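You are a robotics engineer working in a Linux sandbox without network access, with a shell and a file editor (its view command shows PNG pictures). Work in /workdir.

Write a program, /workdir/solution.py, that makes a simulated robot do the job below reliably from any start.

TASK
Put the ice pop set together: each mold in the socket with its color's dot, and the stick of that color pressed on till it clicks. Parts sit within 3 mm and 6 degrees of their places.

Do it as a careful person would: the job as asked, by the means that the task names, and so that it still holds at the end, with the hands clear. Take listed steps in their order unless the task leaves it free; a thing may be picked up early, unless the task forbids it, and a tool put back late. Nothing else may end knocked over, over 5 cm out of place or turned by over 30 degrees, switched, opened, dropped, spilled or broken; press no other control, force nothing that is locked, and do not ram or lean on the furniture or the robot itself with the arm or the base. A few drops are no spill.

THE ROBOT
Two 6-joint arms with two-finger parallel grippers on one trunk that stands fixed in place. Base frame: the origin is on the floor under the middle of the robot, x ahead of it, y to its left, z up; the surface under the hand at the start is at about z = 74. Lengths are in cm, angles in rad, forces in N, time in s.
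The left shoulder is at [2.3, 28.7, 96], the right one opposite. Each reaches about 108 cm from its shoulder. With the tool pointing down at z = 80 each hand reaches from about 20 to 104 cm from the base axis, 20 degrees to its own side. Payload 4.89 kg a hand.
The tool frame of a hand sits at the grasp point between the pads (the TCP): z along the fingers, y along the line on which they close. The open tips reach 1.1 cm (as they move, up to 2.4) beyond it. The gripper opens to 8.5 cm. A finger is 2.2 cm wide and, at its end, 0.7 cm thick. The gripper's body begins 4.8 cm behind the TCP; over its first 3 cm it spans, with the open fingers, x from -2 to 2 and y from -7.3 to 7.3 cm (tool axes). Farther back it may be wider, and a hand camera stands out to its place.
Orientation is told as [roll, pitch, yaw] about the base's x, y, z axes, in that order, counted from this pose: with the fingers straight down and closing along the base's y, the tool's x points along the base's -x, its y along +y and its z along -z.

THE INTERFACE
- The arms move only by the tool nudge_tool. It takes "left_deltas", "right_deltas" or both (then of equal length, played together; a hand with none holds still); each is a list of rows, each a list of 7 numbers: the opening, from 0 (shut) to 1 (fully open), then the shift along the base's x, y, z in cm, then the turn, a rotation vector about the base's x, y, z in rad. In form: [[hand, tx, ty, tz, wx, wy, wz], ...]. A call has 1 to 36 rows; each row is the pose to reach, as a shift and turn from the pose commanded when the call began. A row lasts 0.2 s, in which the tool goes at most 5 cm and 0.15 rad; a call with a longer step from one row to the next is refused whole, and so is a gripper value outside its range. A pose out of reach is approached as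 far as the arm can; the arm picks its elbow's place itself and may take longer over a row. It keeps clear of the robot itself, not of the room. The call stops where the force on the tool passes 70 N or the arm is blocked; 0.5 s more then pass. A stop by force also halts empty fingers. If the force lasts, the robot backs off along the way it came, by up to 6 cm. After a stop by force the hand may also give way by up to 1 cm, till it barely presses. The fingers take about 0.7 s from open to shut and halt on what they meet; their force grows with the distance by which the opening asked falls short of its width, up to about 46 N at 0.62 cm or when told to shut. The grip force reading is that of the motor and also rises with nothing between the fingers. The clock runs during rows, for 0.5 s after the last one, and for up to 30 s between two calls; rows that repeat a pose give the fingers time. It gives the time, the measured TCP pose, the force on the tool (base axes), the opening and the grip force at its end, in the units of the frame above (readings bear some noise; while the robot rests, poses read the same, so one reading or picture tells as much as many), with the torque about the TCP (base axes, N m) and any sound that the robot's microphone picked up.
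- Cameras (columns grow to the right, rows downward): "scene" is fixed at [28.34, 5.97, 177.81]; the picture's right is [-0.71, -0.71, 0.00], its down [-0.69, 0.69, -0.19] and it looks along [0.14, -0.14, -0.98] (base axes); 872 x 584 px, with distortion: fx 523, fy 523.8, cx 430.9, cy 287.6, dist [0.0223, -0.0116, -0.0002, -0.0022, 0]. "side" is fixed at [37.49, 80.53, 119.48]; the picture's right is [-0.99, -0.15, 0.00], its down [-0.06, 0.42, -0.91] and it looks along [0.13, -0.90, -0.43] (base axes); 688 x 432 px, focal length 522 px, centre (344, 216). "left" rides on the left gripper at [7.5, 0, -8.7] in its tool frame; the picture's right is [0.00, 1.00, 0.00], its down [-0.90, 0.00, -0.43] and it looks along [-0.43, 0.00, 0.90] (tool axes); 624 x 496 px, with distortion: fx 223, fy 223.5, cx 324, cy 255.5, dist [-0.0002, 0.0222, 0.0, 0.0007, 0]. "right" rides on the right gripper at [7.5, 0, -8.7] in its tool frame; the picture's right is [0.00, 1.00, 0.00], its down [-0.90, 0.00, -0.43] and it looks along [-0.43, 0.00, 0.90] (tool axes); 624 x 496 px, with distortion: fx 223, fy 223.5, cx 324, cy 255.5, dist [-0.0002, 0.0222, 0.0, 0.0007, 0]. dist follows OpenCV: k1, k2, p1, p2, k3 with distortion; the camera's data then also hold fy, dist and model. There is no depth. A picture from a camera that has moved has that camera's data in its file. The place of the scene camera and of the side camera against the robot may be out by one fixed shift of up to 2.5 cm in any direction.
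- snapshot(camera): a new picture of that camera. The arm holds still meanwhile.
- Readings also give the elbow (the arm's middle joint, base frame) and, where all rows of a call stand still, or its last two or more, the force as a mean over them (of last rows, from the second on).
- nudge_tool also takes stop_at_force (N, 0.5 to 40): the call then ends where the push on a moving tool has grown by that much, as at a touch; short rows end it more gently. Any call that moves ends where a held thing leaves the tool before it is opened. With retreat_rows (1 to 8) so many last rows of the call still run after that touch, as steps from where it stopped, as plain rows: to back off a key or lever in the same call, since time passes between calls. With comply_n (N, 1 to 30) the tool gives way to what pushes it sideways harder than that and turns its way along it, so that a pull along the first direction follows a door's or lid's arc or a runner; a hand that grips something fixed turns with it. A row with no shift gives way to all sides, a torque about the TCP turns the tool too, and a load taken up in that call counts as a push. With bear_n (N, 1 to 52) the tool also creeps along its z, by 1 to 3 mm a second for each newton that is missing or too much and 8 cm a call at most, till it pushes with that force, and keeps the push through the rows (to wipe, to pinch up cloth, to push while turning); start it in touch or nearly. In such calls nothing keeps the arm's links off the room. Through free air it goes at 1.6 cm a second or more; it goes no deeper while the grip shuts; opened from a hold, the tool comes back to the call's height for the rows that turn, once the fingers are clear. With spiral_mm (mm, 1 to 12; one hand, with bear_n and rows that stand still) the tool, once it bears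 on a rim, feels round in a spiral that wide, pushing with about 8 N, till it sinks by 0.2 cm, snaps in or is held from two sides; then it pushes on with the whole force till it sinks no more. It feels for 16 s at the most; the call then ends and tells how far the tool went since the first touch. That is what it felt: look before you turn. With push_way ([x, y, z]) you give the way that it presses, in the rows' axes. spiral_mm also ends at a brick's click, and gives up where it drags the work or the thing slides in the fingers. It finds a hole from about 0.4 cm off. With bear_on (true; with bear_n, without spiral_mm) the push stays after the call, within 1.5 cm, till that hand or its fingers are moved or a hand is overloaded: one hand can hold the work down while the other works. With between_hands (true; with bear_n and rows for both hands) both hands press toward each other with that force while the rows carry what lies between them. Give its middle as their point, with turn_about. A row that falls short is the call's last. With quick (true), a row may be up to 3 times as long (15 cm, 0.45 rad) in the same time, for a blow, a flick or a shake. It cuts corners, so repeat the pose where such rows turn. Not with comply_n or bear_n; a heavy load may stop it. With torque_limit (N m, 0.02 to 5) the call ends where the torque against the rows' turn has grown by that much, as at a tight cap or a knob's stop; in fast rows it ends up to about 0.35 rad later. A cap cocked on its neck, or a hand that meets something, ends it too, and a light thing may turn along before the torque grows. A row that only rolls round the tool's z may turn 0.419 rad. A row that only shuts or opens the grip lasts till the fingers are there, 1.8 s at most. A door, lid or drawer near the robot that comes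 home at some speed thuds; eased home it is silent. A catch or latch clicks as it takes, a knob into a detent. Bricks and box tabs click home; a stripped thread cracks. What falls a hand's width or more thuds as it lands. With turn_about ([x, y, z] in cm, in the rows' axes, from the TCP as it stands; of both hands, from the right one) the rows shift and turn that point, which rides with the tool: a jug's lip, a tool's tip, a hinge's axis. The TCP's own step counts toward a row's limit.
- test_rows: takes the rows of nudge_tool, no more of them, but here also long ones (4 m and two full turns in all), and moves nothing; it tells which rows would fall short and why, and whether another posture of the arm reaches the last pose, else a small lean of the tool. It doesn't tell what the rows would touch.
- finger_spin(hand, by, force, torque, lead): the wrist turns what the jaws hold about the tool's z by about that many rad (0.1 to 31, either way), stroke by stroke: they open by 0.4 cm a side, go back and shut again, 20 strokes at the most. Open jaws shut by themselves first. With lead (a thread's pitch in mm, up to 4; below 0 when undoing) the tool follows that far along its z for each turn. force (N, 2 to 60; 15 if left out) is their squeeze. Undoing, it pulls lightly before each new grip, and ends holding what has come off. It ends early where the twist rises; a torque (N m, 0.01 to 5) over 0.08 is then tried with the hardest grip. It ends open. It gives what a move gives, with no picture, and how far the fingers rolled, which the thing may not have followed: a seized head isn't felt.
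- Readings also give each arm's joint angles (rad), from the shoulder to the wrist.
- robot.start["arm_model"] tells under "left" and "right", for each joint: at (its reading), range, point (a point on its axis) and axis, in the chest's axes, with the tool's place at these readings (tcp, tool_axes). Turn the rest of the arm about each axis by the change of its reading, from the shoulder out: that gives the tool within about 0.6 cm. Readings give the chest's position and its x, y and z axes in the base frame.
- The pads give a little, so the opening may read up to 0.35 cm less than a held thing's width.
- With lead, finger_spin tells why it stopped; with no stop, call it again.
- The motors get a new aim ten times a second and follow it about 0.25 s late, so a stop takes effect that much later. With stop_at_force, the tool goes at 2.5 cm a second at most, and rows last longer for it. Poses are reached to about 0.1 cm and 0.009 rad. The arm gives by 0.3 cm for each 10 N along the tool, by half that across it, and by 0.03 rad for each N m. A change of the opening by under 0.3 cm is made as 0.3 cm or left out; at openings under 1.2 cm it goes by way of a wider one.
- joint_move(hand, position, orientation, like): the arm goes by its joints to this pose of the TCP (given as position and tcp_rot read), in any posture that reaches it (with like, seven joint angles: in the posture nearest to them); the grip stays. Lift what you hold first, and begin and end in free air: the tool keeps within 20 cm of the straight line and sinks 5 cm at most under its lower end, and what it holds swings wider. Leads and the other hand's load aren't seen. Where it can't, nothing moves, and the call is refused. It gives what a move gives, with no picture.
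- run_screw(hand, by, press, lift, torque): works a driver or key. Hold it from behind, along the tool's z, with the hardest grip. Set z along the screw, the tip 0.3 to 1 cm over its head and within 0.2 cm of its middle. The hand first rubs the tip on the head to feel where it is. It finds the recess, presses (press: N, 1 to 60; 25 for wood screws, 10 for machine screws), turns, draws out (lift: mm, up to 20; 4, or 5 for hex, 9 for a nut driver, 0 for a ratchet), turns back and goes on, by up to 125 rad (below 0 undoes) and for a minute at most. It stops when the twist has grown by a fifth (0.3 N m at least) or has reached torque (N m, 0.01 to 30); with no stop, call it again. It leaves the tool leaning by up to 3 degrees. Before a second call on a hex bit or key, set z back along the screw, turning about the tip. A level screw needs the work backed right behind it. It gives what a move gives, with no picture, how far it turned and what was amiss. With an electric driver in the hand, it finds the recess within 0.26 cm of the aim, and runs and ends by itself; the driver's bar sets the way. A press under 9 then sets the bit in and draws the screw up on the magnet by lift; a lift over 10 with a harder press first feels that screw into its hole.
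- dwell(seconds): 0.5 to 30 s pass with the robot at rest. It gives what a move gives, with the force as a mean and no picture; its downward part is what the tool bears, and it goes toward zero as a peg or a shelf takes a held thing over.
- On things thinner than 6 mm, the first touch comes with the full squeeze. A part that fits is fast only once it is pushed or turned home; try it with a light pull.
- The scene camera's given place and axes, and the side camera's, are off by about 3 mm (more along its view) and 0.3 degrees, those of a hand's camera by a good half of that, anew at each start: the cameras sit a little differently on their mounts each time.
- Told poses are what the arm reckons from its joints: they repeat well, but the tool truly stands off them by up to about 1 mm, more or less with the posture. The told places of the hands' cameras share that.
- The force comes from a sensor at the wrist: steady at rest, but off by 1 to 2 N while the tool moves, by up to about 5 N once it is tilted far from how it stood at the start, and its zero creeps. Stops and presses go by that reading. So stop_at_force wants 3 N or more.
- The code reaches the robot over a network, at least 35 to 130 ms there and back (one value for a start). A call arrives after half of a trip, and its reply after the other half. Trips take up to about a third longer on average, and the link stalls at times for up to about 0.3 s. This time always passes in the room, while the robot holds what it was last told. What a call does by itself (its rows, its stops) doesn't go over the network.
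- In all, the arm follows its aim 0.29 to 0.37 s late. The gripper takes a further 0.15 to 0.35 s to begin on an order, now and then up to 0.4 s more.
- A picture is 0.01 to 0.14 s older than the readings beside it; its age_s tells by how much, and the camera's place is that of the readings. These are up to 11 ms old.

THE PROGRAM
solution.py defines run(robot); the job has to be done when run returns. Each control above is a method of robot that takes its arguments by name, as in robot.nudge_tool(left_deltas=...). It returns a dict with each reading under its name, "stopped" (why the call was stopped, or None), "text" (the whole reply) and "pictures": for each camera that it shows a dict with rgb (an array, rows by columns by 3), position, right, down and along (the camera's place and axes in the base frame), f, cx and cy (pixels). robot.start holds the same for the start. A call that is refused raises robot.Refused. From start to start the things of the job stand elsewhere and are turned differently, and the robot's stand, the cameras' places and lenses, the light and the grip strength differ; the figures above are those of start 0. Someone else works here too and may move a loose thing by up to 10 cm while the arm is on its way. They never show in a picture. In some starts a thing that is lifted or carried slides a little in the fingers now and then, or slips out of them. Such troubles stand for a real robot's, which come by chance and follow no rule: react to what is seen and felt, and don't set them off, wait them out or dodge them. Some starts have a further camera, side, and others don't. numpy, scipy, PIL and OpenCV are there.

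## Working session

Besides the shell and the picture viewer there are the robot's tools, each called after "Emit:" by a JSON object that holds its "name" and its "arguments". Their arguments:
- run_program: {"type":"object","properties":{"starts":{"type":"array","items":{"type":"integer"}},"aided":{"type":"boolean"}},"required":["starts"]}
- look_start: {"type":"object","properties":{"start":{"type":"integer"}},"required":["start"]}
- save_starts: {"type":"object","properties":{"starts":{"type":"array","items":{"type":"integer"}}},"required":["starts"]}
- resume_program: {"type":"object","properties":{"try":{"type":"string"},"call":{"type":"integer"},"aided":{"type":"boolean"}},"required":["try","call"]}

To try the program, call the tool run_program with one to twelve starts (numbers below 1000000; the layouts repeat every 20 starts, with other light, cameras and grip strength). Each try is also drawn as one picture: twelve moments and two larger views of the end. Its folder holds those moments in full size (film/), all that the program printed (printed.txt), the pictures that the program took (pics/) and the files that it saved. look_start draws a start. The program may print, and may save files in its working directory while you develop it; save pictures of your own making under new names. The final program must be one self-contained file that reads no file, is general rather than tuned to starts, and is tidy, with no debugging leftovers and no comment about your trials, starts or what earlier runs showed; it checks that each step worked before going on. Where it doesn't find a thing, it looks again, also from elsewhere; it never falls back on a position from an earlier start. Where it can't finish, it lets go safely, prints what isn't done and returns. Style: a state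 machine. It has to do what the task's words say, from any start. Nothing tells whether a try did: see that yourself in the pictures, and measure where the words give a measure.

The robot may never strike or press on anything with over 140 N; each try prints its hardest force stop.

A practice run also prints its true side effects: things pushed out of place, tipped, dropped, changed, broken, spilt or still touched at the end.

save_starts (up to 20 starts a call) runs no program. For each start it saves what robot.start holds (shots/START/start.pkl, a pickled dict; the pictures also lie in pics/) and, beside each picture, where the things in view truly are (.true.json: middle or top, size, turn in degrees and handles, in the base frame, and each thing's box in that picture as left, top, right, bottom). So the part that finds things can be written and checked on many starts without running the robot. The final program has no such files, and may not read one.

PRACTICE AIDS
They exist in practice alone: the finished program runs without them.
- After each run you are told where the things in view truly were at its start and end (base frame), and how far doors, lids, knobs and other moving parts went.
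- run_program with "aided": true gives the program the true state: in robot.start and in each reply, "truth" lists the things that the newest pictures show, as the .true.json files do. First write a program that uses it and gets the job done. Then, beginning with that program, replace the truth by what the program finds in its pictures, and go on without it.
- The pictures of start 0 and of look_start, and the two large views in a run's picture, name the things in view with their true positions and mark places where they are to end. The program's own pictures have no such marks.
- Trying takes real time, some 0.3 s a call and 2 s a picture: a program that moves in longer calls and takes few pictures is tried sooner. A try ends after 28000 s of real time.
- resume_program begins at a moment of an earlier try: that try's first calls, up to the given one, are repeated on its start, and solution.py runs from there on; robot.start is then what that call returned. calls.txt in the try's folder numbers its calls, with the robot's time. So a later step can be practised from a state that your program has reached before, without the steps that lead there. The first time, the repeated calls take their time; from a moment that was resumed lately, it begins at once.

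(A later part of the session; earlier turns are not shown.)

View /workdir/v/scene12.png

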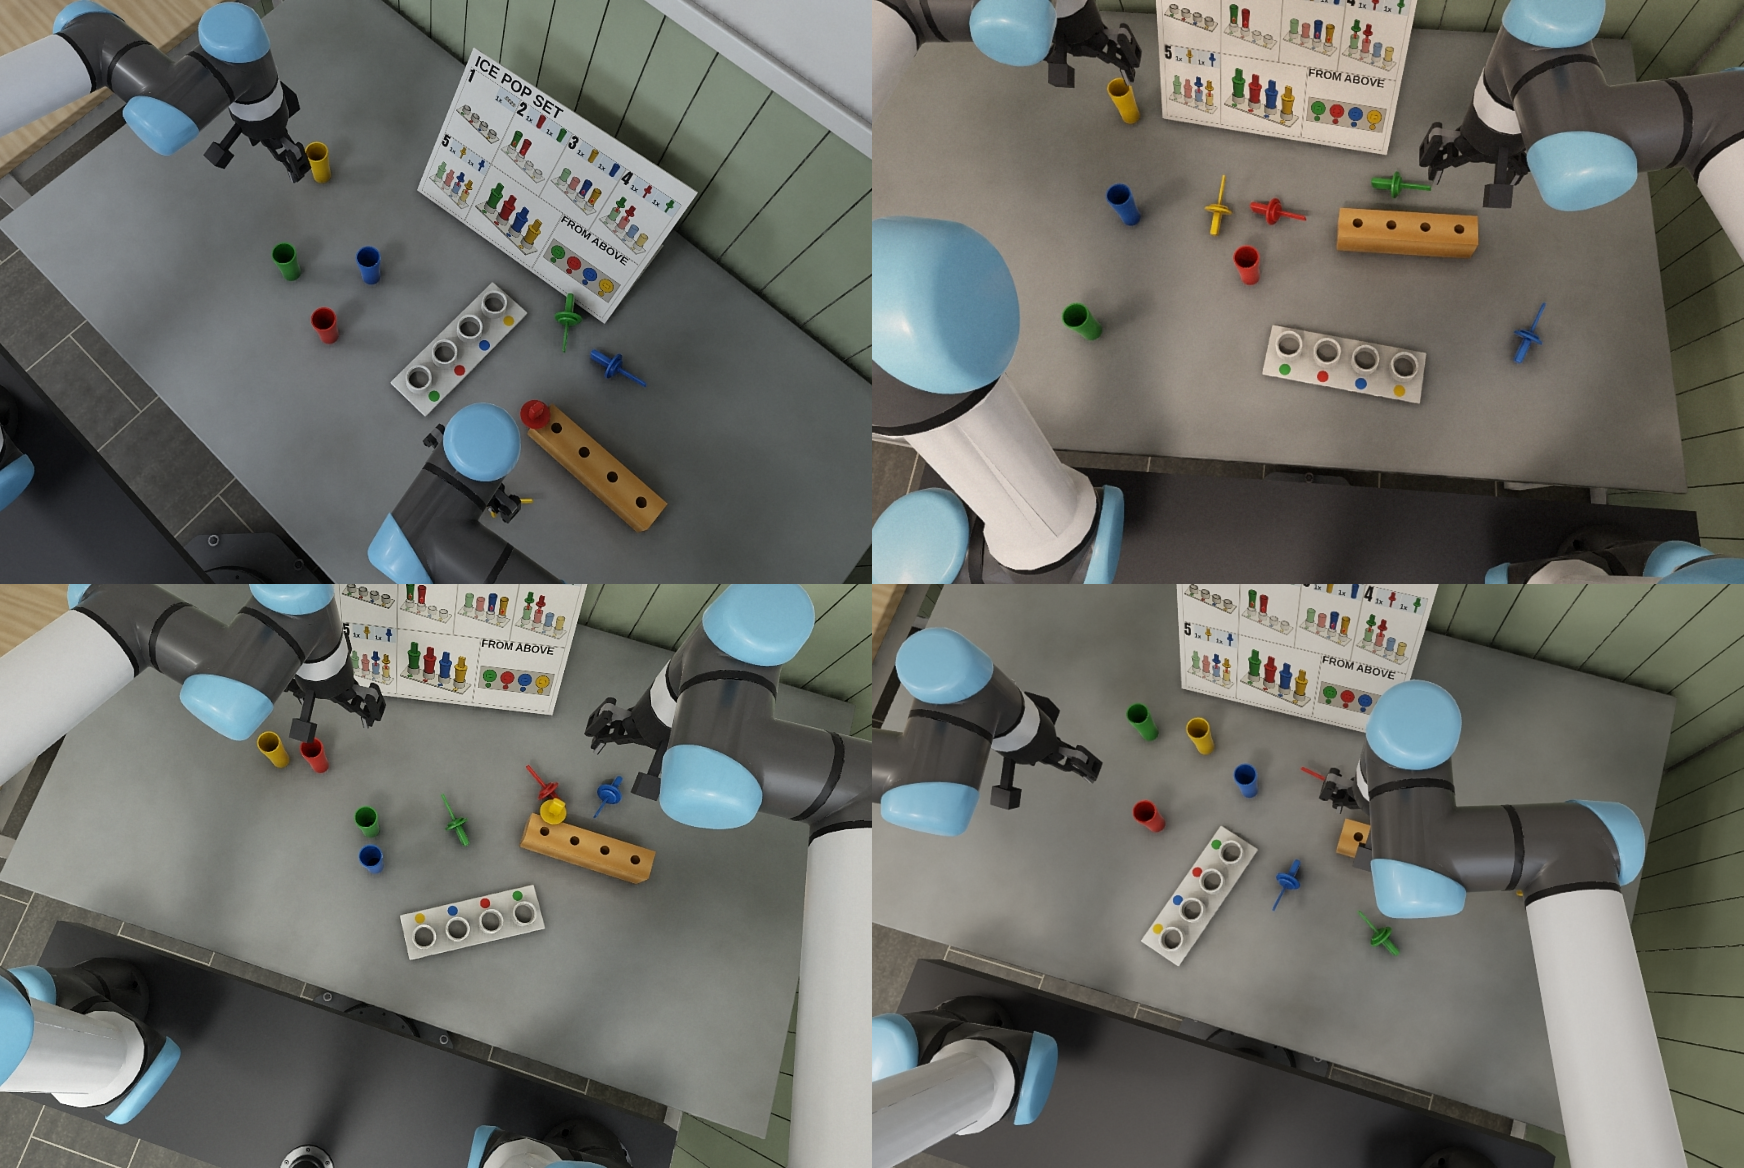

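View /workdir/v/scene0.png

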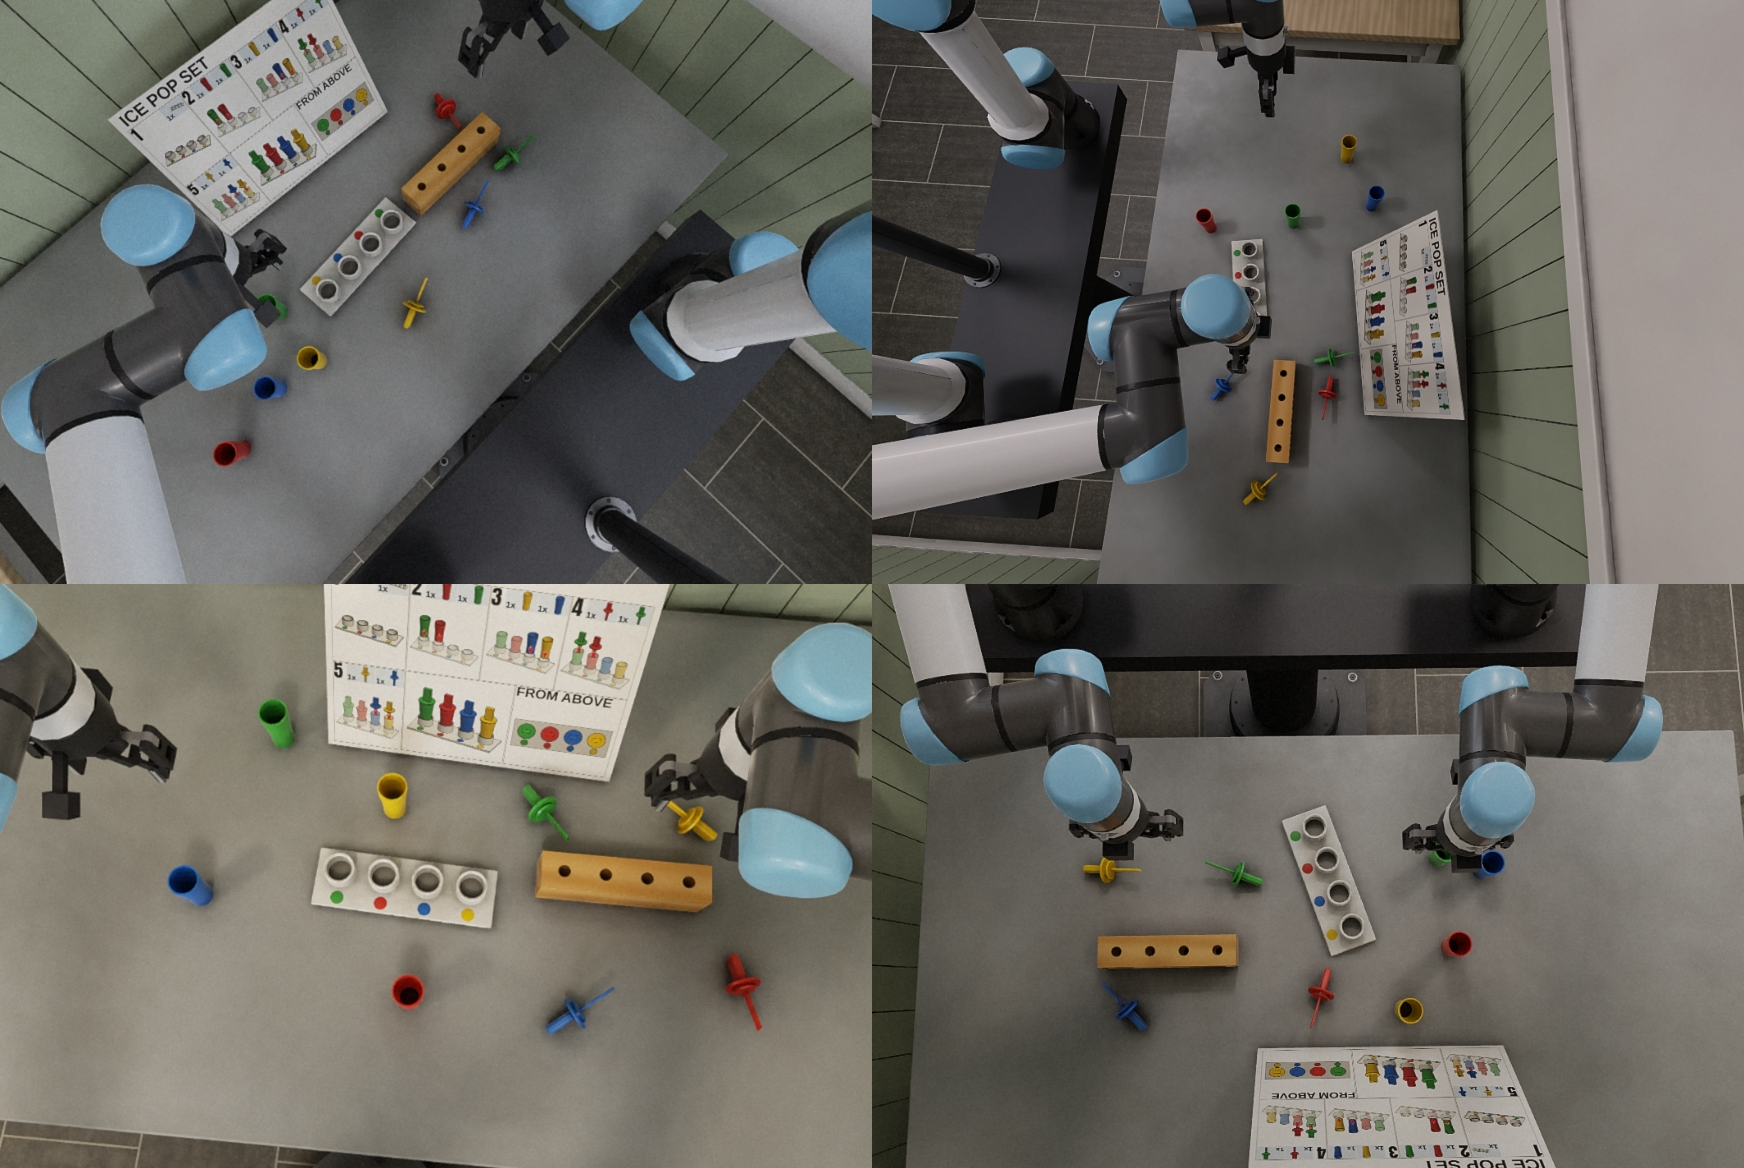

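View /workdir/v/scene4.png

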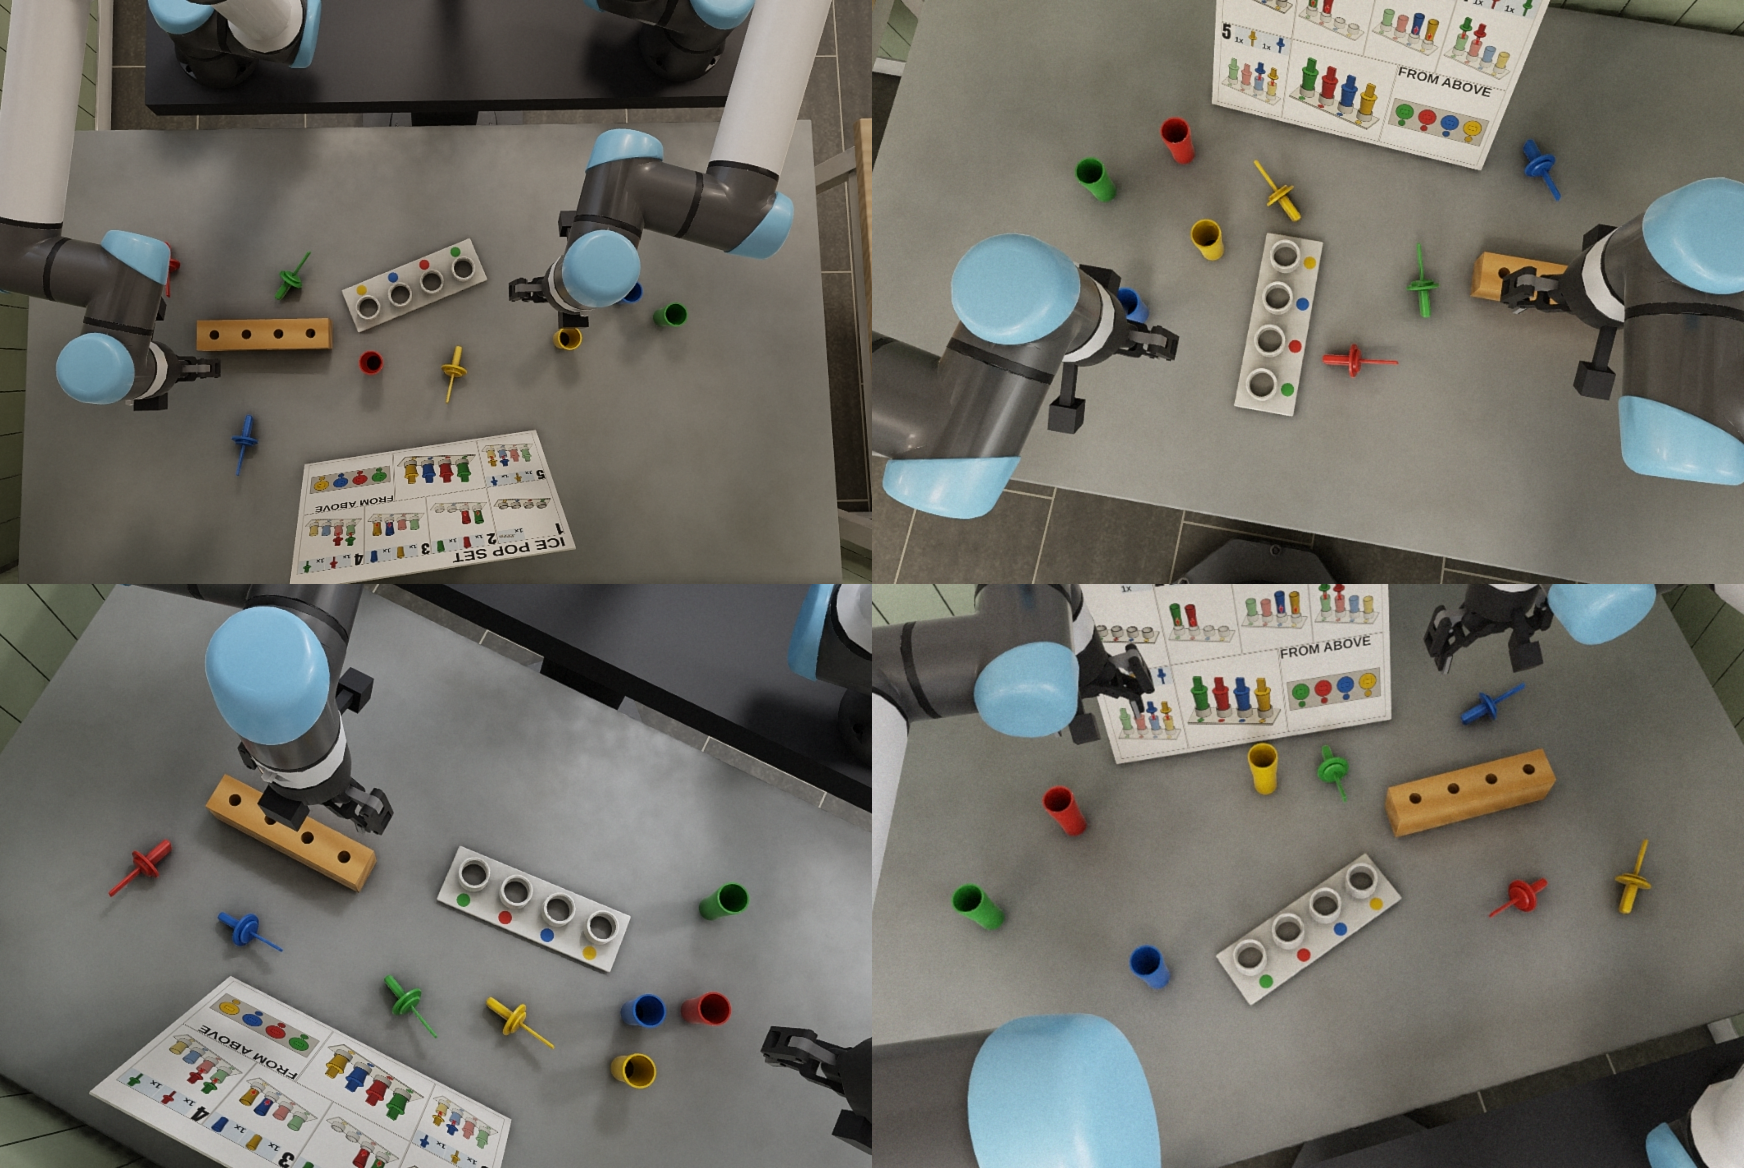

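View /workdir/v/scene8.png

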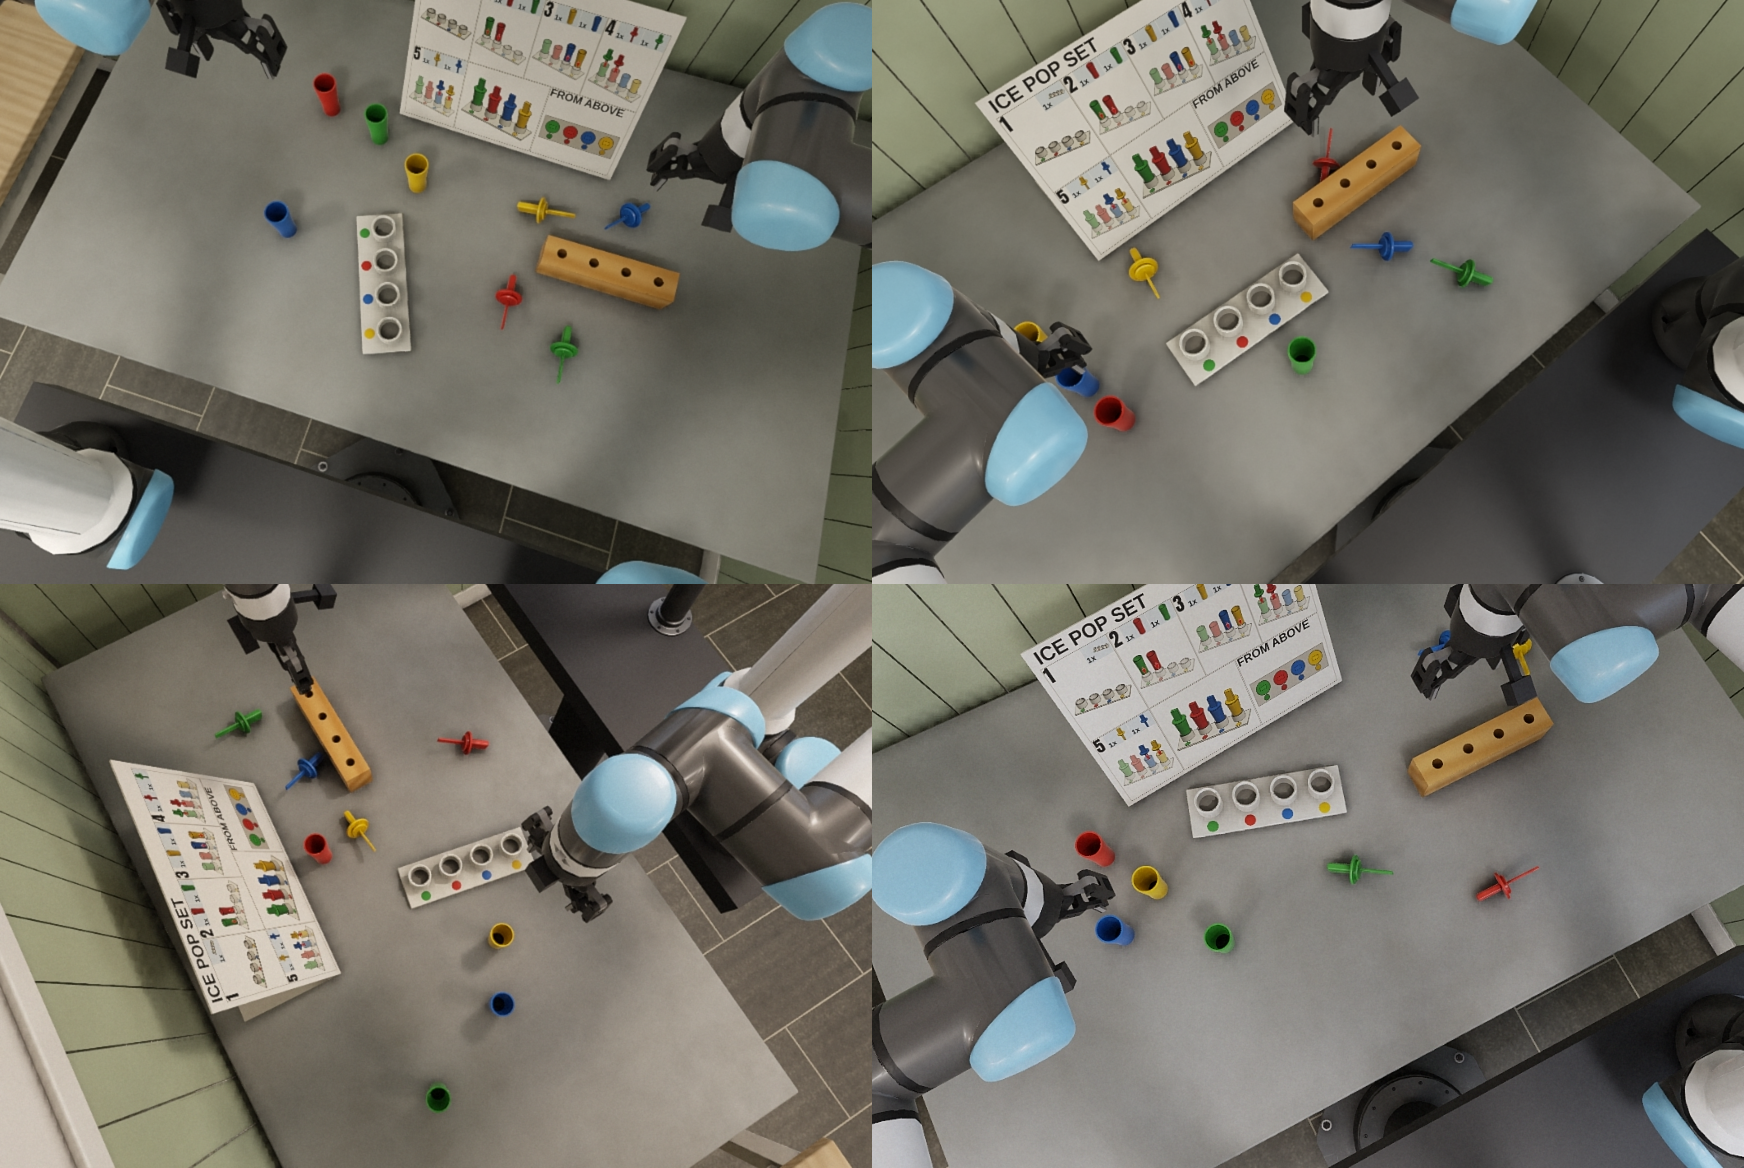

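View /workdir/v/scene16.png

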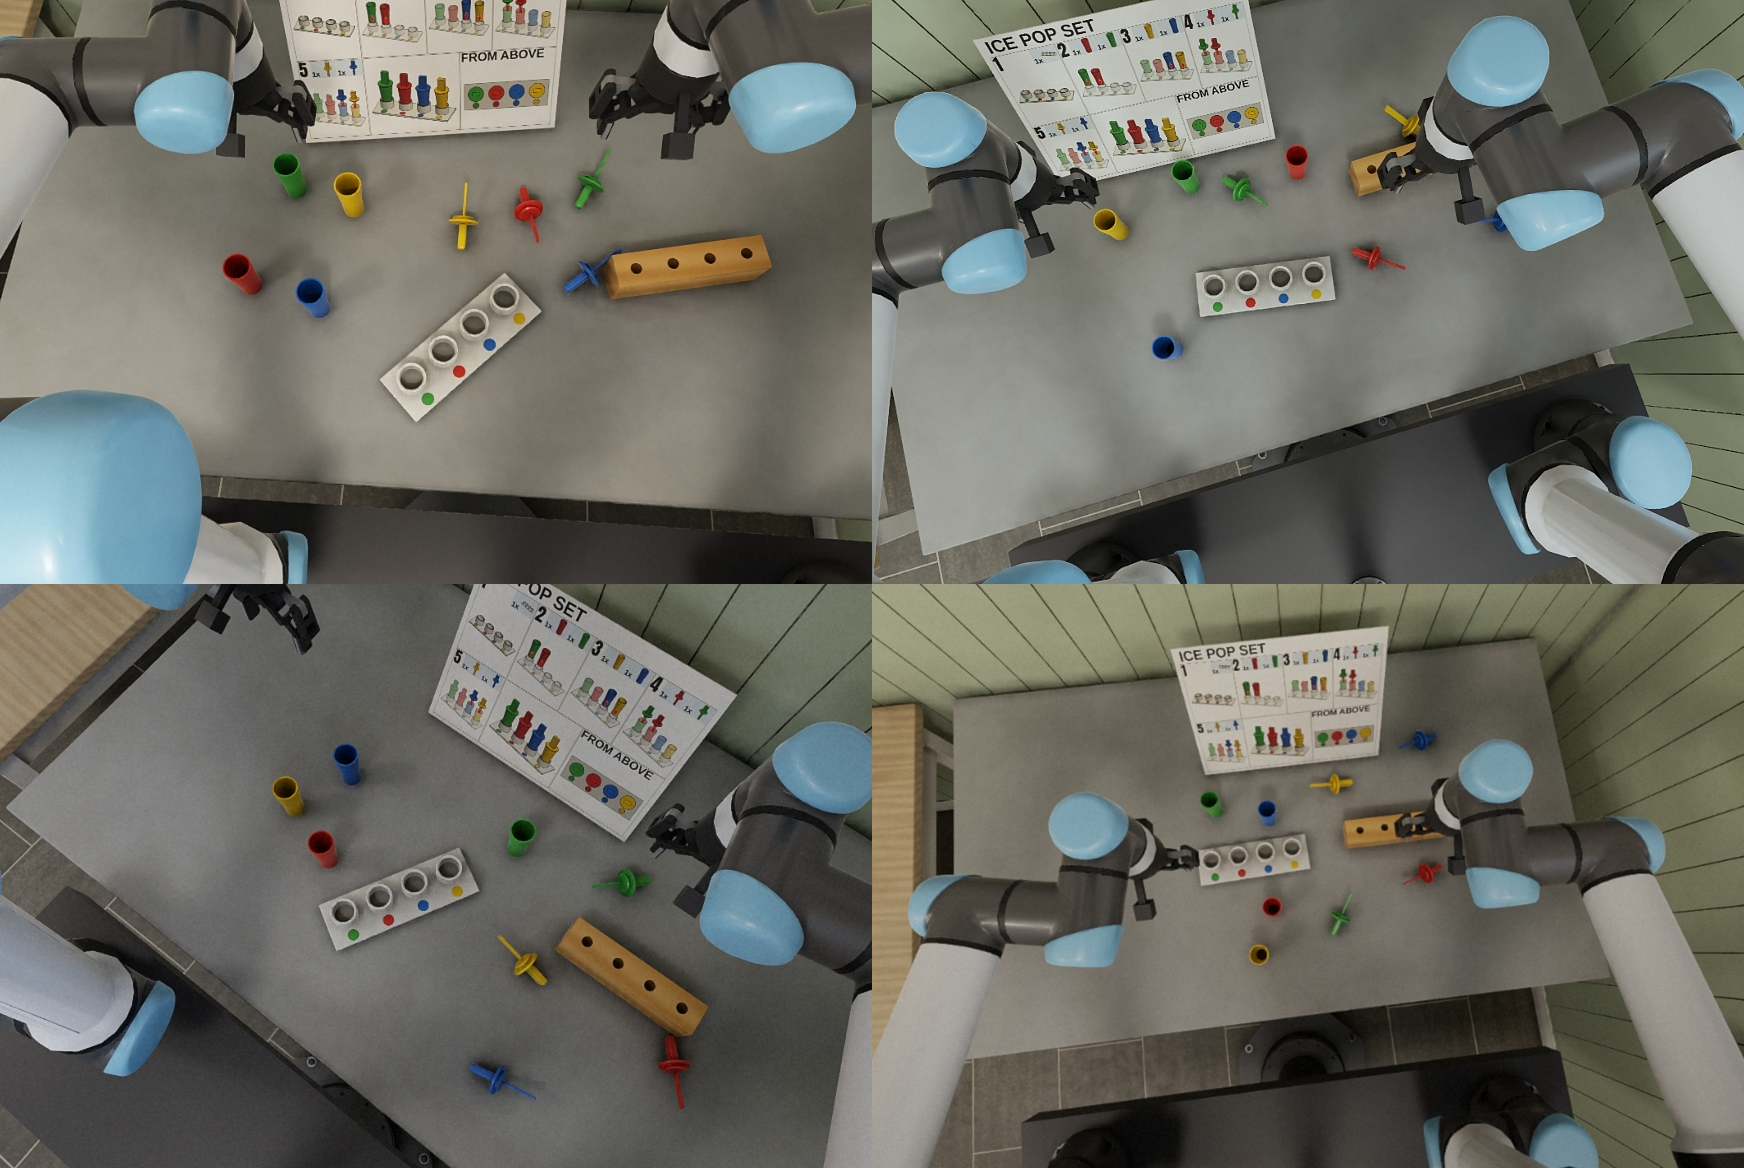

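Emit:
{"name": "look_start", "arguments": {"start": 2}}

```text
time_s: 0.0
left_position: [69.18, 27.17, 100.95]
left_tcp_rot: [0.0, 0.0, 0.0]
left_force: [0.0, 0.0, 0.0]
left_ft_torque: [0.0, 0.0, 0.0]
left_grip_width: 8.52
left_gripper_force: 0.0
left_joint angles: [0.023, 0.379, 0.0, 1.459, 1.836, 1.571, 0.023]
left_elbow: [21.72, 40.9, 135.49]
right_position: [71.19, -37.01, 100.64]
right_tcp_rot: [-0.002, 0.002, 0.001]
right_force: [0.0, 0.0, 0.0]
right_ft_torque: [0.0, 0.0, 0.0]
right_grip_width: 8.52
right_gripper_force: 0.0
right_joint angles: [-0.129, 0.391, 0.0, 1.449, 1.84, 1.573, -0.131]
right_elbow: [22.19, -43.39, 135.29]
chest position: [0.01, 0.02, 96.01]
chest axes: [[1.0, 0.0004, 0.0], [-0.0004, 1.0, 0.0], [0.0, 0.0, 1.0]]
pictures: runs/002_start2/pics/000_scene.png, runs/002_start2/pics/000_right.png, runs/002_start2/pics/000_left.png, runs/002_start2/pics/000_side.png
```

Emit:
{"name": "save_starts", "arguments": {"starts": [20,21,22,23,24,25,26,27,28,29,30,31,32,33,34,35,36,37,38,39]}}

```text
shots/20: start.pkl, pics/000_scene.true.json, pics/000_right.true.json, pics/000_left.true.json, pics/000_side.true.json
shots/21: start.pkl, pics/000_scene.true.json, pics/000_right.true.json, pics/000_left.true.json, pics/000_side.true.json
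shots/22: start.pkl, pics/000_scene.true.json, pics/000_right.true.json, pics/000_left.true.json, pics/000_side.true.json
shots/23: start.pkl, pics/000_scene.true.json, pics/000_right.true.json, pics/000_left.true.json, pics/000_side.true.json
shots/24: start.pkl, pics/000_scene.true.json, pics/000_right.true.json, pics/000_left.true.json, pics/000_side.true.json
shots/25: start.pkl, pics/000_scene.true.json, pics/000_right.true.json, pics/000_left.true.json, pics/000_side.true.json
shots/26: start.pkl, pics/000_scene.true.json, pics/000_right.true.json, pics/000_left.true.json, pics/000_side.true.json
shots/27: start.pkl, pics/000_scene.true.json, pics/000_right.true.json, pics/000_left.true.json, pics/000_side.true.json
shots/28: start.pkl, pics/000_scene.true.json, pics/000_right.true.json, pics/000_left.true.json, pics/000_side.true.json
shots/29: start.pkl, pics/000_scene.true.json, pics/000_right.true.json, pics/000_left.true.json, pics/000_side.true.json
shots/30: start.pkl, pics/000_scene.true.json, pics/000_right.true.json, pics/000_left.true.json, pics/000_side.true.json
shots/31: start.pkl, pics/000_scene.true.json, pics/000_right.true.json, pics/000_left.true.json, pics/000_side.true.json
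shots/32: start.pkl, pics/000_scene.true.json, pics/000_right.true.json, pics/000_left.true.json, pics/000_side.true.json
shots/33: start.pkl, pics/000_scene.true.json, pics/000_right.true.json, pics/000_left.true.json, pics/000_side.true.json
shots/34: start.pkl, pics/000_scene.true.json, pics/000_right.true.json, pics/000_left.true.json, pics/000_side.true.json
shots/35: start.pkl, pics/000_scene.true.json, pics/000_right.true.json, pics/000_left.true.json, pics/000_side.true.json
shots/36: start.pkl, pics/000_scene.true.json, pics/000_right.true.json, pics/000_left.true.json, pics/000_side.true.json
shots/37: start.pkl, pics/000_scene.true.json, pics/000_right.true.json, pics/000_left.true.json, pics/000_side.true.json
shots/38: start.pkl, pics/000_scene.true.json, pics/000_right.true.json, pics/000_left.true.json, pics/000_side.true.json
shots/39: start.pkl, pics/000_scene.true.json, pics/000_right.true.json, pics/000_left.true.json, pics/000_side.true.json
```

```bash
cd /workdir; python3 -c "
import pickle,json,glob,numpy as np
def T(i):
    T={}
    for f in glob.glob(f'shots/{i}/pics/*.true.json'):
        for t in json.load(open(f))['things']: T[t['name']]=t
    return T
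for i in range(20):
    s=pickle.load(open(f'shots/{i+20}/start.pkl','rb'))
    a,b=T(i),T(i+20)
    d=max(np.linalg.norm(np.subtract(a[n]['centre'],b[n]['centre'])) for n in a if n in b)
    print(i+20,round(d,2),s['left_position'],s['right_position'],s['pictures']['scene']['position'],s['pictures']['scene']['f'],s['pictures']['side']['position'],s['pictures']['left']['f'],s['pictures']['left']['dist'],s['pictures']['left']['cx'],s['chest position'])
"
```

```text
20 0.0 [58.43, 18.28, 106.9] [60.3, -30.71, 101.38] [ 32.62  -4.51 179.23] 683.5 [ 27.94  81.6  106.05] 223.0 [-0.0002  0.0222  0.      0.0007  0.    ] 324.0 [0.01, 0.0, 95.99]
21 0.0 [57.22, 30.05, 98.84] [65.54, -25.75, 108.97] [ 31.69  -7.35 181.9 ] 679.0 [-19.65  89.19 127.06] 223.0 [-0.0002  0.0222  0.      0.0007  0.    ] 324.0 [-0.01, 0.01, 96.0]
22 0.1 [53.26, 17.54, 102.27] [51.2, -33.1, 104.24] [ 15.14 -24.51 208.79] 787.4 [ 15.09  56.56 125.  ] 223.0 [-0.0002  0.0222  0.      0.0007  0.    ] 324.0 [-0.01, -0.01, 96.0]
23 0.0 [65.0, 41.16, 100.33] [58.29, -11.8, 100.61] [ 33.32 -12.06 176.6 ] 643.3 [  5.58 -62.33 122.84] 223.0 [-0.0002  0.0222  0.      0.0007  0.    ] 324.0 [-0.0, -0.0, 95.99]
24 0.1 [55.95, 19.67, 105.9] [66.96, -35.8, 108.5] [ 20.45   3.78 179.36] 677.8 [  1.82 100.55 139.53] 223.0 [-0.0002  0.0222  0.      0.0007  0.    ] 324.0 [-0.01, -0.02, 96.0]
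25 0.0 [56.6, 18.75, 105.07] [52.77, -18.96, 102.22] [ 44.74  -8.67 180.9 ] 777.7 [ 22.58 -78.06 109.18] 223.0 [-0.0002  0.0222  0.      0.0007  0.    ] 324.0 [-0.02, -0.0, 96.0]
26 0.0 [66.39, 38.88, 104.62] [53.11, -17.9, 102.92] [ 17.01 -29.03 212.79] 787.4 [ 15.94  75.18 128.83] 223.0 [-0.0002  0.0222  0.      0.0007  0.    ] 324.0 [-0.01, -0.02, 96.0]
27 0.0 [66.7, 32.04, 105.47] [69.34, -38.37, 103.91] [ 32.78   8.3  182.86] 558.3 [ 12.53  76.56 128.94] 223.0 [-0.0002  0.0222  0.      0.0007  0.    ] 324.0 [0.0, 0.01, 96.01]
28 0.0 [65.35, 32.91, 108.72] [65.52, -36.21, 102.71] [ 36.07  -7.63 179.93] 573.8 [  8.63 105.77 136.16] 223.0 [-0.0002  0.0222  0.      0.0007  0.    ] 324.0 [0.0, 0.01, 96.0]
29 0.1 [64.7, 40.3, 105.46] [54.48, -13.27, 102.89] [ 22.96   1.12 176.51] 502.9 [ 14.15  80.95 125.69] 223.0 [-0.0002  0.0222  0.      0.0007  0.    ] 324.0 [-0.0, -0.02, 96.0]
30 0.0 [65.0, 40.64, 101.63] [54.99, -10.99, 105.36] [ 34.65  39.6  182.44] 554.2 [  2.76  91.74 109.03] 223.0 [-0.0002  0.0222  0.      0.0007  0.    ] 324.0 [0.01, -0.0, 96.01]
31 0.0 [57.43, 21.93, 105.86] [61.24, -24.97, 105.46] [ 72.66 -15.15 185.22] 488.6 [ 14.32  69.84 119.84] 223.0 [-0.0002  0.0222  0.      0.0007  0.    ] 324.0 [0.01, 0.01, 96.0]
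32 0.0 [53.05, 18.08, 102.41] [66.38, -27.84, 107.9] [ 61.79  -6.07 177.99] 620.5 [ 16.29 106.31 131.88] 223.0 [-0.0002  0.0222  0.      0.0007  0.    ] 324.0 [0.02, 0.02, 96.03]
33 0.0 [69.27, 32.25, 101.52] [65.92, -17.54, 100.51] [ 25.21  11.28 183.55] 638.9 [ -5.   110.43 135.96] 223.0 [-0.0002  0.0222  0.      0.0007  0.    ] 324.0 [-0.01, 0.01, 96.0]
34 0.14 [61.44, 16.22, 98.85] [62.81, -33.93, 104.32] [ 36.13 -10.   179.79] 517.0 [  4.02 -73.03 116.27] 223.0 [-0.0002  0.0222  0.      0.0007  0.    ] 324.0 [0.01, 0.01, 95.99]
35 0.0 [60.0, 29.73, 101.4] [57.19, -16.53, 107.59] [ 26.5   -6.96 180.24] 631.9 [ 34.69  81.29 110.32] 223.0 [-0.0002  0.0222  0.      0.0007  0.    ] 324.0 [0.0, 0.01, 96.01]
36 0.0 [58.3, 40.31, 105.27] [65.29, -12.47, 99.67] [ 35.18   6.95 177.33] 587.9 [ 28.94 -69.8  112.55] 223.0 [-0.0002  0.0222  0.      0.0007  0.    ] 324.0 [-0.01, -0.01, 96.01]
37 0.0 [58.73, 32.58, 106.1] [66.5, -24.24, 103.54] [ 24.98 -21.71 181.37] 600.2 [  9.63  71.2  121.11] 223.0 [-0.0002  0.0222  0.      0.0007  0.    ] 324.0 [0.02, -0.0, 95.99]
38 0.0 [56.84, 47.08, 106.83] [61.63, -18.29, 99.05] [ 24.22  19.73 177.28] 649.9 [ 10.44  81.42 109.27] 223.0 [-0.0002  0.0222  0.      0.0007  0.    ] 324.0 [-0.01, 0.01, 95.99]
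39 0.0 [65.71, 25.37, 106.75] [54.32, -26.81, 102.93] [ 42.25  13.96 183.87] 638.9 [ 19.8  111.11 125.73] 223.0 [-0.0002  0.0222  0.      0.0007  0.    ] 324.0 [0.0, 0.0, 96.0]
```

View /workdir/runs/002_start2/pics/000_side.png

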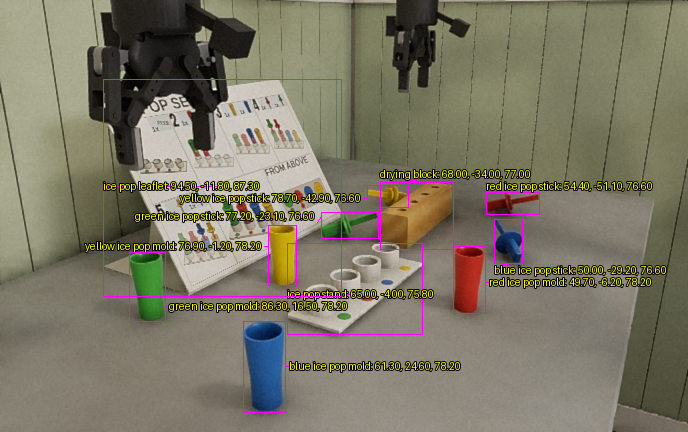

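```bash
cd /workdir; cat > explib.py <<'EOF'
import numpy as np, pickle, time
from scipy.spatial.transform import Rotation as Rot
R0=np.diag([-1.,1,-1])
def unit(v): v=np.array(v,float); return v/np.linalg.norm(v)
def frame(z,y):
    z=unit(z); y=np.array(y,float); y=unit(y-z*(y@z)); return np.column_stack([np.cross(y,z),y,z])
def Rz(a): return Rot.from_rotvec([0,0,a]).as_matrix()
class H:
    def __init__(s,robot):
        s.r=robot; s.last=robot.start; s.cmd={}; s.g={'left':1.,'right':1.}; s.log=[]
        for h in('left','right'): s.cmd[h]=s.pose(h)
    def pose(s,h):
        return np.array(s.last[h+'_position']),Rot.from_euler('xyz',s.last[h+'_tcp_rot']).as_matrix()@R0
    def rows(s,h,p,R,g,v=4.5,w=.14):
        p0,Q=s.cmd[h]; d=np.array(p)-p0; rv=Rot.from_matrix(R@Q.T).as_rotvec()
        n=int(max(1,np.ceil(np.linalg.norm(d)/v),np.ceil(np.linalg.norm(rv)/w)))
        return [[g,*(d*k/n),*(rv*k/n)] for k in range(1,n+1)]
    def go(s,h,p=None,R=None,g=None,v=4.5,w=.14,hold=0,**kw):
        p=s.cmd[h][0] if p is None else np.array(p,float); R=s.cmd[h][1] if R is None else R
        g=s.g[h] if g is None else g; s.g[h]=g
        rows=s.rows(h,p,R,g,v,w); rows+= [rows[-1]]*hold
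        r=s.last=s.r.nudge_tool(**{h+'_deltas':[[float(x) for x in q] for q in rows]},**kw)
        m=s.pose(h)
        s.cmd[h]=m if r['stopped'] else (p,R)
        print(h,'t',r['time_s'],'to',np.round(p,2),'err',np.round(m[0]-p,2),np.round(Rot.from_matrix(m[1]@R.T).as_rotvec(),3),'F',r[h+'_force'],'w',r[h+'_grip_width'],r[h+'_gripper_force'],'J',r[h+'_joint angles'],r['stopped'],list(r.get('pictures',{})),kw)
        return r
    def snap(s,c,name=None):
        r=s.last=s.r.snapshot(camera=c); s.log.append((name,c,r)); return r
    def save(s): pickle.dump(s.log,open('log.pkl','wb'))
EOF
cat explib.py > solution.py; cat >> solution.py <<'EOF'
def run(robot):
    h=H(robot)
    print(robot.start.get('truth'))
    # start 0: yellow stick 42.9,-3.9 yaw 111
    r=h.go('right',[50,-5,100]); print(r['text']); print(r.keys())
    r=h.snap('right'); print(r['text']); print(r.keys())
    h.go('left',[55,30,102])
    c=np.array([42.9,-3.9,76.6])
    for yaw in (0,.37,-1.2,1.2):
        R=Rz(yaw)@R0
        h.go('right',c+Rz(yaw)@[1,0,0]+[0,0,12],R)
        h.go('right',c+Rz(yaw)@[1,0,0]+[0,0,5],R)
        h.snap('right')
    h.go('right',[50,-5,100],R0)
    h.go('right',[60,-3,84],R0); h.snap('right')
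    h.go('right',[60,-9,84],R0); h.snap('right')
    h.go('right',[60,-10,105],R0)
    R=Rot.from_rotvec([0,-.5,0]).as_matrix()@R0
    h.go('right',[76,-18,90],R); h.snap('right')
    h.go('right',[76,-8,90],R); h.snap('right')
    h.go('right',[60,-20,105],R0)
    h.go('left',[50,17,95]); h.go('left',[50,17,87]);h.snap('left')
    h.go('left',[56,17,87]);h.snap('left')
    h.save()
EOF
```

```text
(no output)
```

Emit:
{"name": "run_program", "arguments": {"starts": [0], "aided": true}}

```text
start 0: the program ran to its end; ended at 36 s after 31 calls; force stops 0; side effects: none; picture: runs/004_start0/film.png
truly, at the start (base frame, cm): ice pop stand middle [58.2, -2.7, 75.8], turned 94.0 degrees; red ice pop mold middle [46.7, 38.3, 78.2], turned -54.0 degrees; yellow ice pop mold middle [48.7, 17.3, 78.2], turned 96.0 degrees; green ice pop mold middle [61.2, 16.2, 78.2], turned -44.0 degrees; blue ice pop mold middle [50.2, 26.1, 78.2], turned -10.0 degrees; yellow ice pop stick middle [42.9, -3.9, 76.6], turned 111.0 degrees; green ice pop stick middle [50.6, -40.3, 76.6], turned 82.0 degrees; red ice pop stick middle [66.7, -37.1, 76.6], turned -16.0 degrees; blue ice pop stick middle [48.6, -26.7, 76.6], turned 106.0 degrees; drying block middle [58.0, -29.0, 77.0], turned -90.0 degrees; ice pop leaflet middle [87.7, -8.6, 87.3], turned -94.0 degrees
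truly, at the end (base frame, cm): ice pop stand middle [58.2, -2.7, 75.8], turned 94.0 degrees; red ice pop mold middle [46.7, 38.3, 78.2], turned -54.0 degrees; yellow ice pop mold middle [48.7, 17.3, 78.2], turned 96.0 degrees; green ice pop mold middle [61.2, 16.2, 78.2], turned -44.0 degrees; blue ice pop mold middle [50.2, 26.1, 78.2], turned -10.0 degrees; yellow ice pop stick middle [42.9, -3.9, 76.6], turned 111.0 degrees; green ice pop stick middle [50.6, -40.3, 76.6], turned 82.0 degrees; red ice pop stick middle [66.7, -37.1, 76.6], turned -16.0 degrees; blue ice pop stick middle [48.6, -26.7, 76.6], turned 106.0 degrees; drying block middle [58.0, -29.0, 77.0], turned -90.0 degrees; ice pop leaflet middle [87.7, -8.6, 87.3], turned -94.0 degrees
4 81.6 ] err [-0.05 -0.03 -0.02] [-0.003  0.002  0.002] F [0.1, -0.3, 0.0] w 8.53 0.0 J [0.543, 0.394, 0.0, 2.025, 2.416, 1.571, 0.171] None [] {}
right t 11.7 to [43.26 -4.83 88.6 ] err [-0.01 -0.04 -0.02] [-0.002 -0.001 -0.004] F [0.3, -0.6, -0.6] w 8.53 0.0 J [0.527, 0.243, 0.0, 2.0, 2.243, 1.573, 1.731] None [] {}
right t 12.9 to [43.26 -4.83 81.6 ] err [ 0.03 -0.01 -0.02] [-0.003  0.001 -0.001] F [0.4, 0.4, -0.3] w 8.53 0.0 J [0.527, 0.372, 0.0, 2.061, 2.433, 1.573, 1.728] None [] {}
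right t 17.2 to [43.26 -2.97 88.6 ] err [-0.02  0.05  0.  ] [ 0.002 -0.002 -0.001] F [0.0, 0.3, -0.4] w 8.53 0.0 J [0.559, 0.271, 0.0, 1.965, 2.239, 1.569, -0.641] None [] {}
right t 18.2 to [43.26 -2.97 81.6 ] err [-0.07 -0.05  0.02] [ 0.004 -0.001 -0.004] F [0.1, 0.1, -0.1] w 8.53 0.0 J [0.557, 0.393, 0.0, 2.028, 2.424, 1.569, -0.639] None [] {}
right t 20.9 to [ 50.  -5. 100.] err [-0.02  0.03  0.04] [ 0.002 -0.004  0.   ] F [0.4, -0.1, -0.6] w 8.53 0.1 J [0.464, 0.213, 0.0, 1.705, 1.922, 1.571, 0.464] None [] {}
right t 22.5 to [60. -3. 84.] err [-0.03  0.02  0.04] [0.    0.    0.002] F [0.1, -0.3, -0.3] w 8.53 0.0 J [0.422, 0.588, 0.0, 1.613, 2.203, 1.571, 0.421] None [] {}
right t 23.6 to [60. -9. 84.] err [-0.06 -0.05  0.01] [ 0.003 -0.003  0.002] F [0.9, 0.6, -0.8] w 8.53 0.0 J [0.333, 0.522, 0.0, 1.73, 2.257, 1.569, 0.332] None [] {}
right t 25.3 to [ 60. -10. 105.] err [-0.04 -0.04  0.08] [ 0.001 -0.003  0.002] F [0.4, 0.2, -1.1] w 8.53 0.1 J [0.319, 0.302, 0.0, 1.456, 1.765, 1.571, 0.318] None [] {}
right t 27.1 to [ 76. -18.  90.] err [-0.03  0.04 -0.01] [0.002 0.004 0.003] F [-0.6, 0.8, 1.3] w 8.53 0.1 J [0.176, 0.569, 0.0, 1.7, 2.759, 1.653, 0.154] None [] {}
right t 29.3 to [76. -8. 90.] err [-0.03 -0.09 -0.03] [0.002 0.002 0.001] F [-0.4, 0.1, 0.5] w 8.53 0.1 J [0.326, 0.649, 0.0, 1.555, 2.681, 1.723, 0.288] None [] {}
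right t 32.1 to [ 60. -20. 105.] err [0.03 0.04 0.  ] [-0.002 -0.     0.002] F [0.2, 0.2, 0.3] w 8.53 0.1 J [0.157, 0.202, 0.0, 1.585, 1.785, 1.573, 0.154] None [] {}
left t 33.5 to [50. 17. 95.] err [-0.02  0.02 -0.03] [0.003 0.    0.   ] F [-1.0, 0.1, 0.4] w 8.53 0.0 J [0.25, 0.108, 0.0, 1.97, 2.079, 1.574, 0.25] None [] {}
left t 34.6 to [50. 17. 87.] err [-0.01  0.05  0.01] [0. 0. 0.] F [-0.3, 0.3, 0.6] w 8.53 0.1 J [0.248, 0.229, 0.0, 2.073, 2.302, 1.571, 0.248] None [] {}
left t 35.6 to [56. 17. 87.] err [ 0.01 -0.02  0.04] [0.    0.002 0.   ] F [-1.0, -0.3, -0.1] w 8.53 0.0 J [0.222, 0.337, 0.0, 1.922, 2.255, 1.571, 0.222] None [] {}
```

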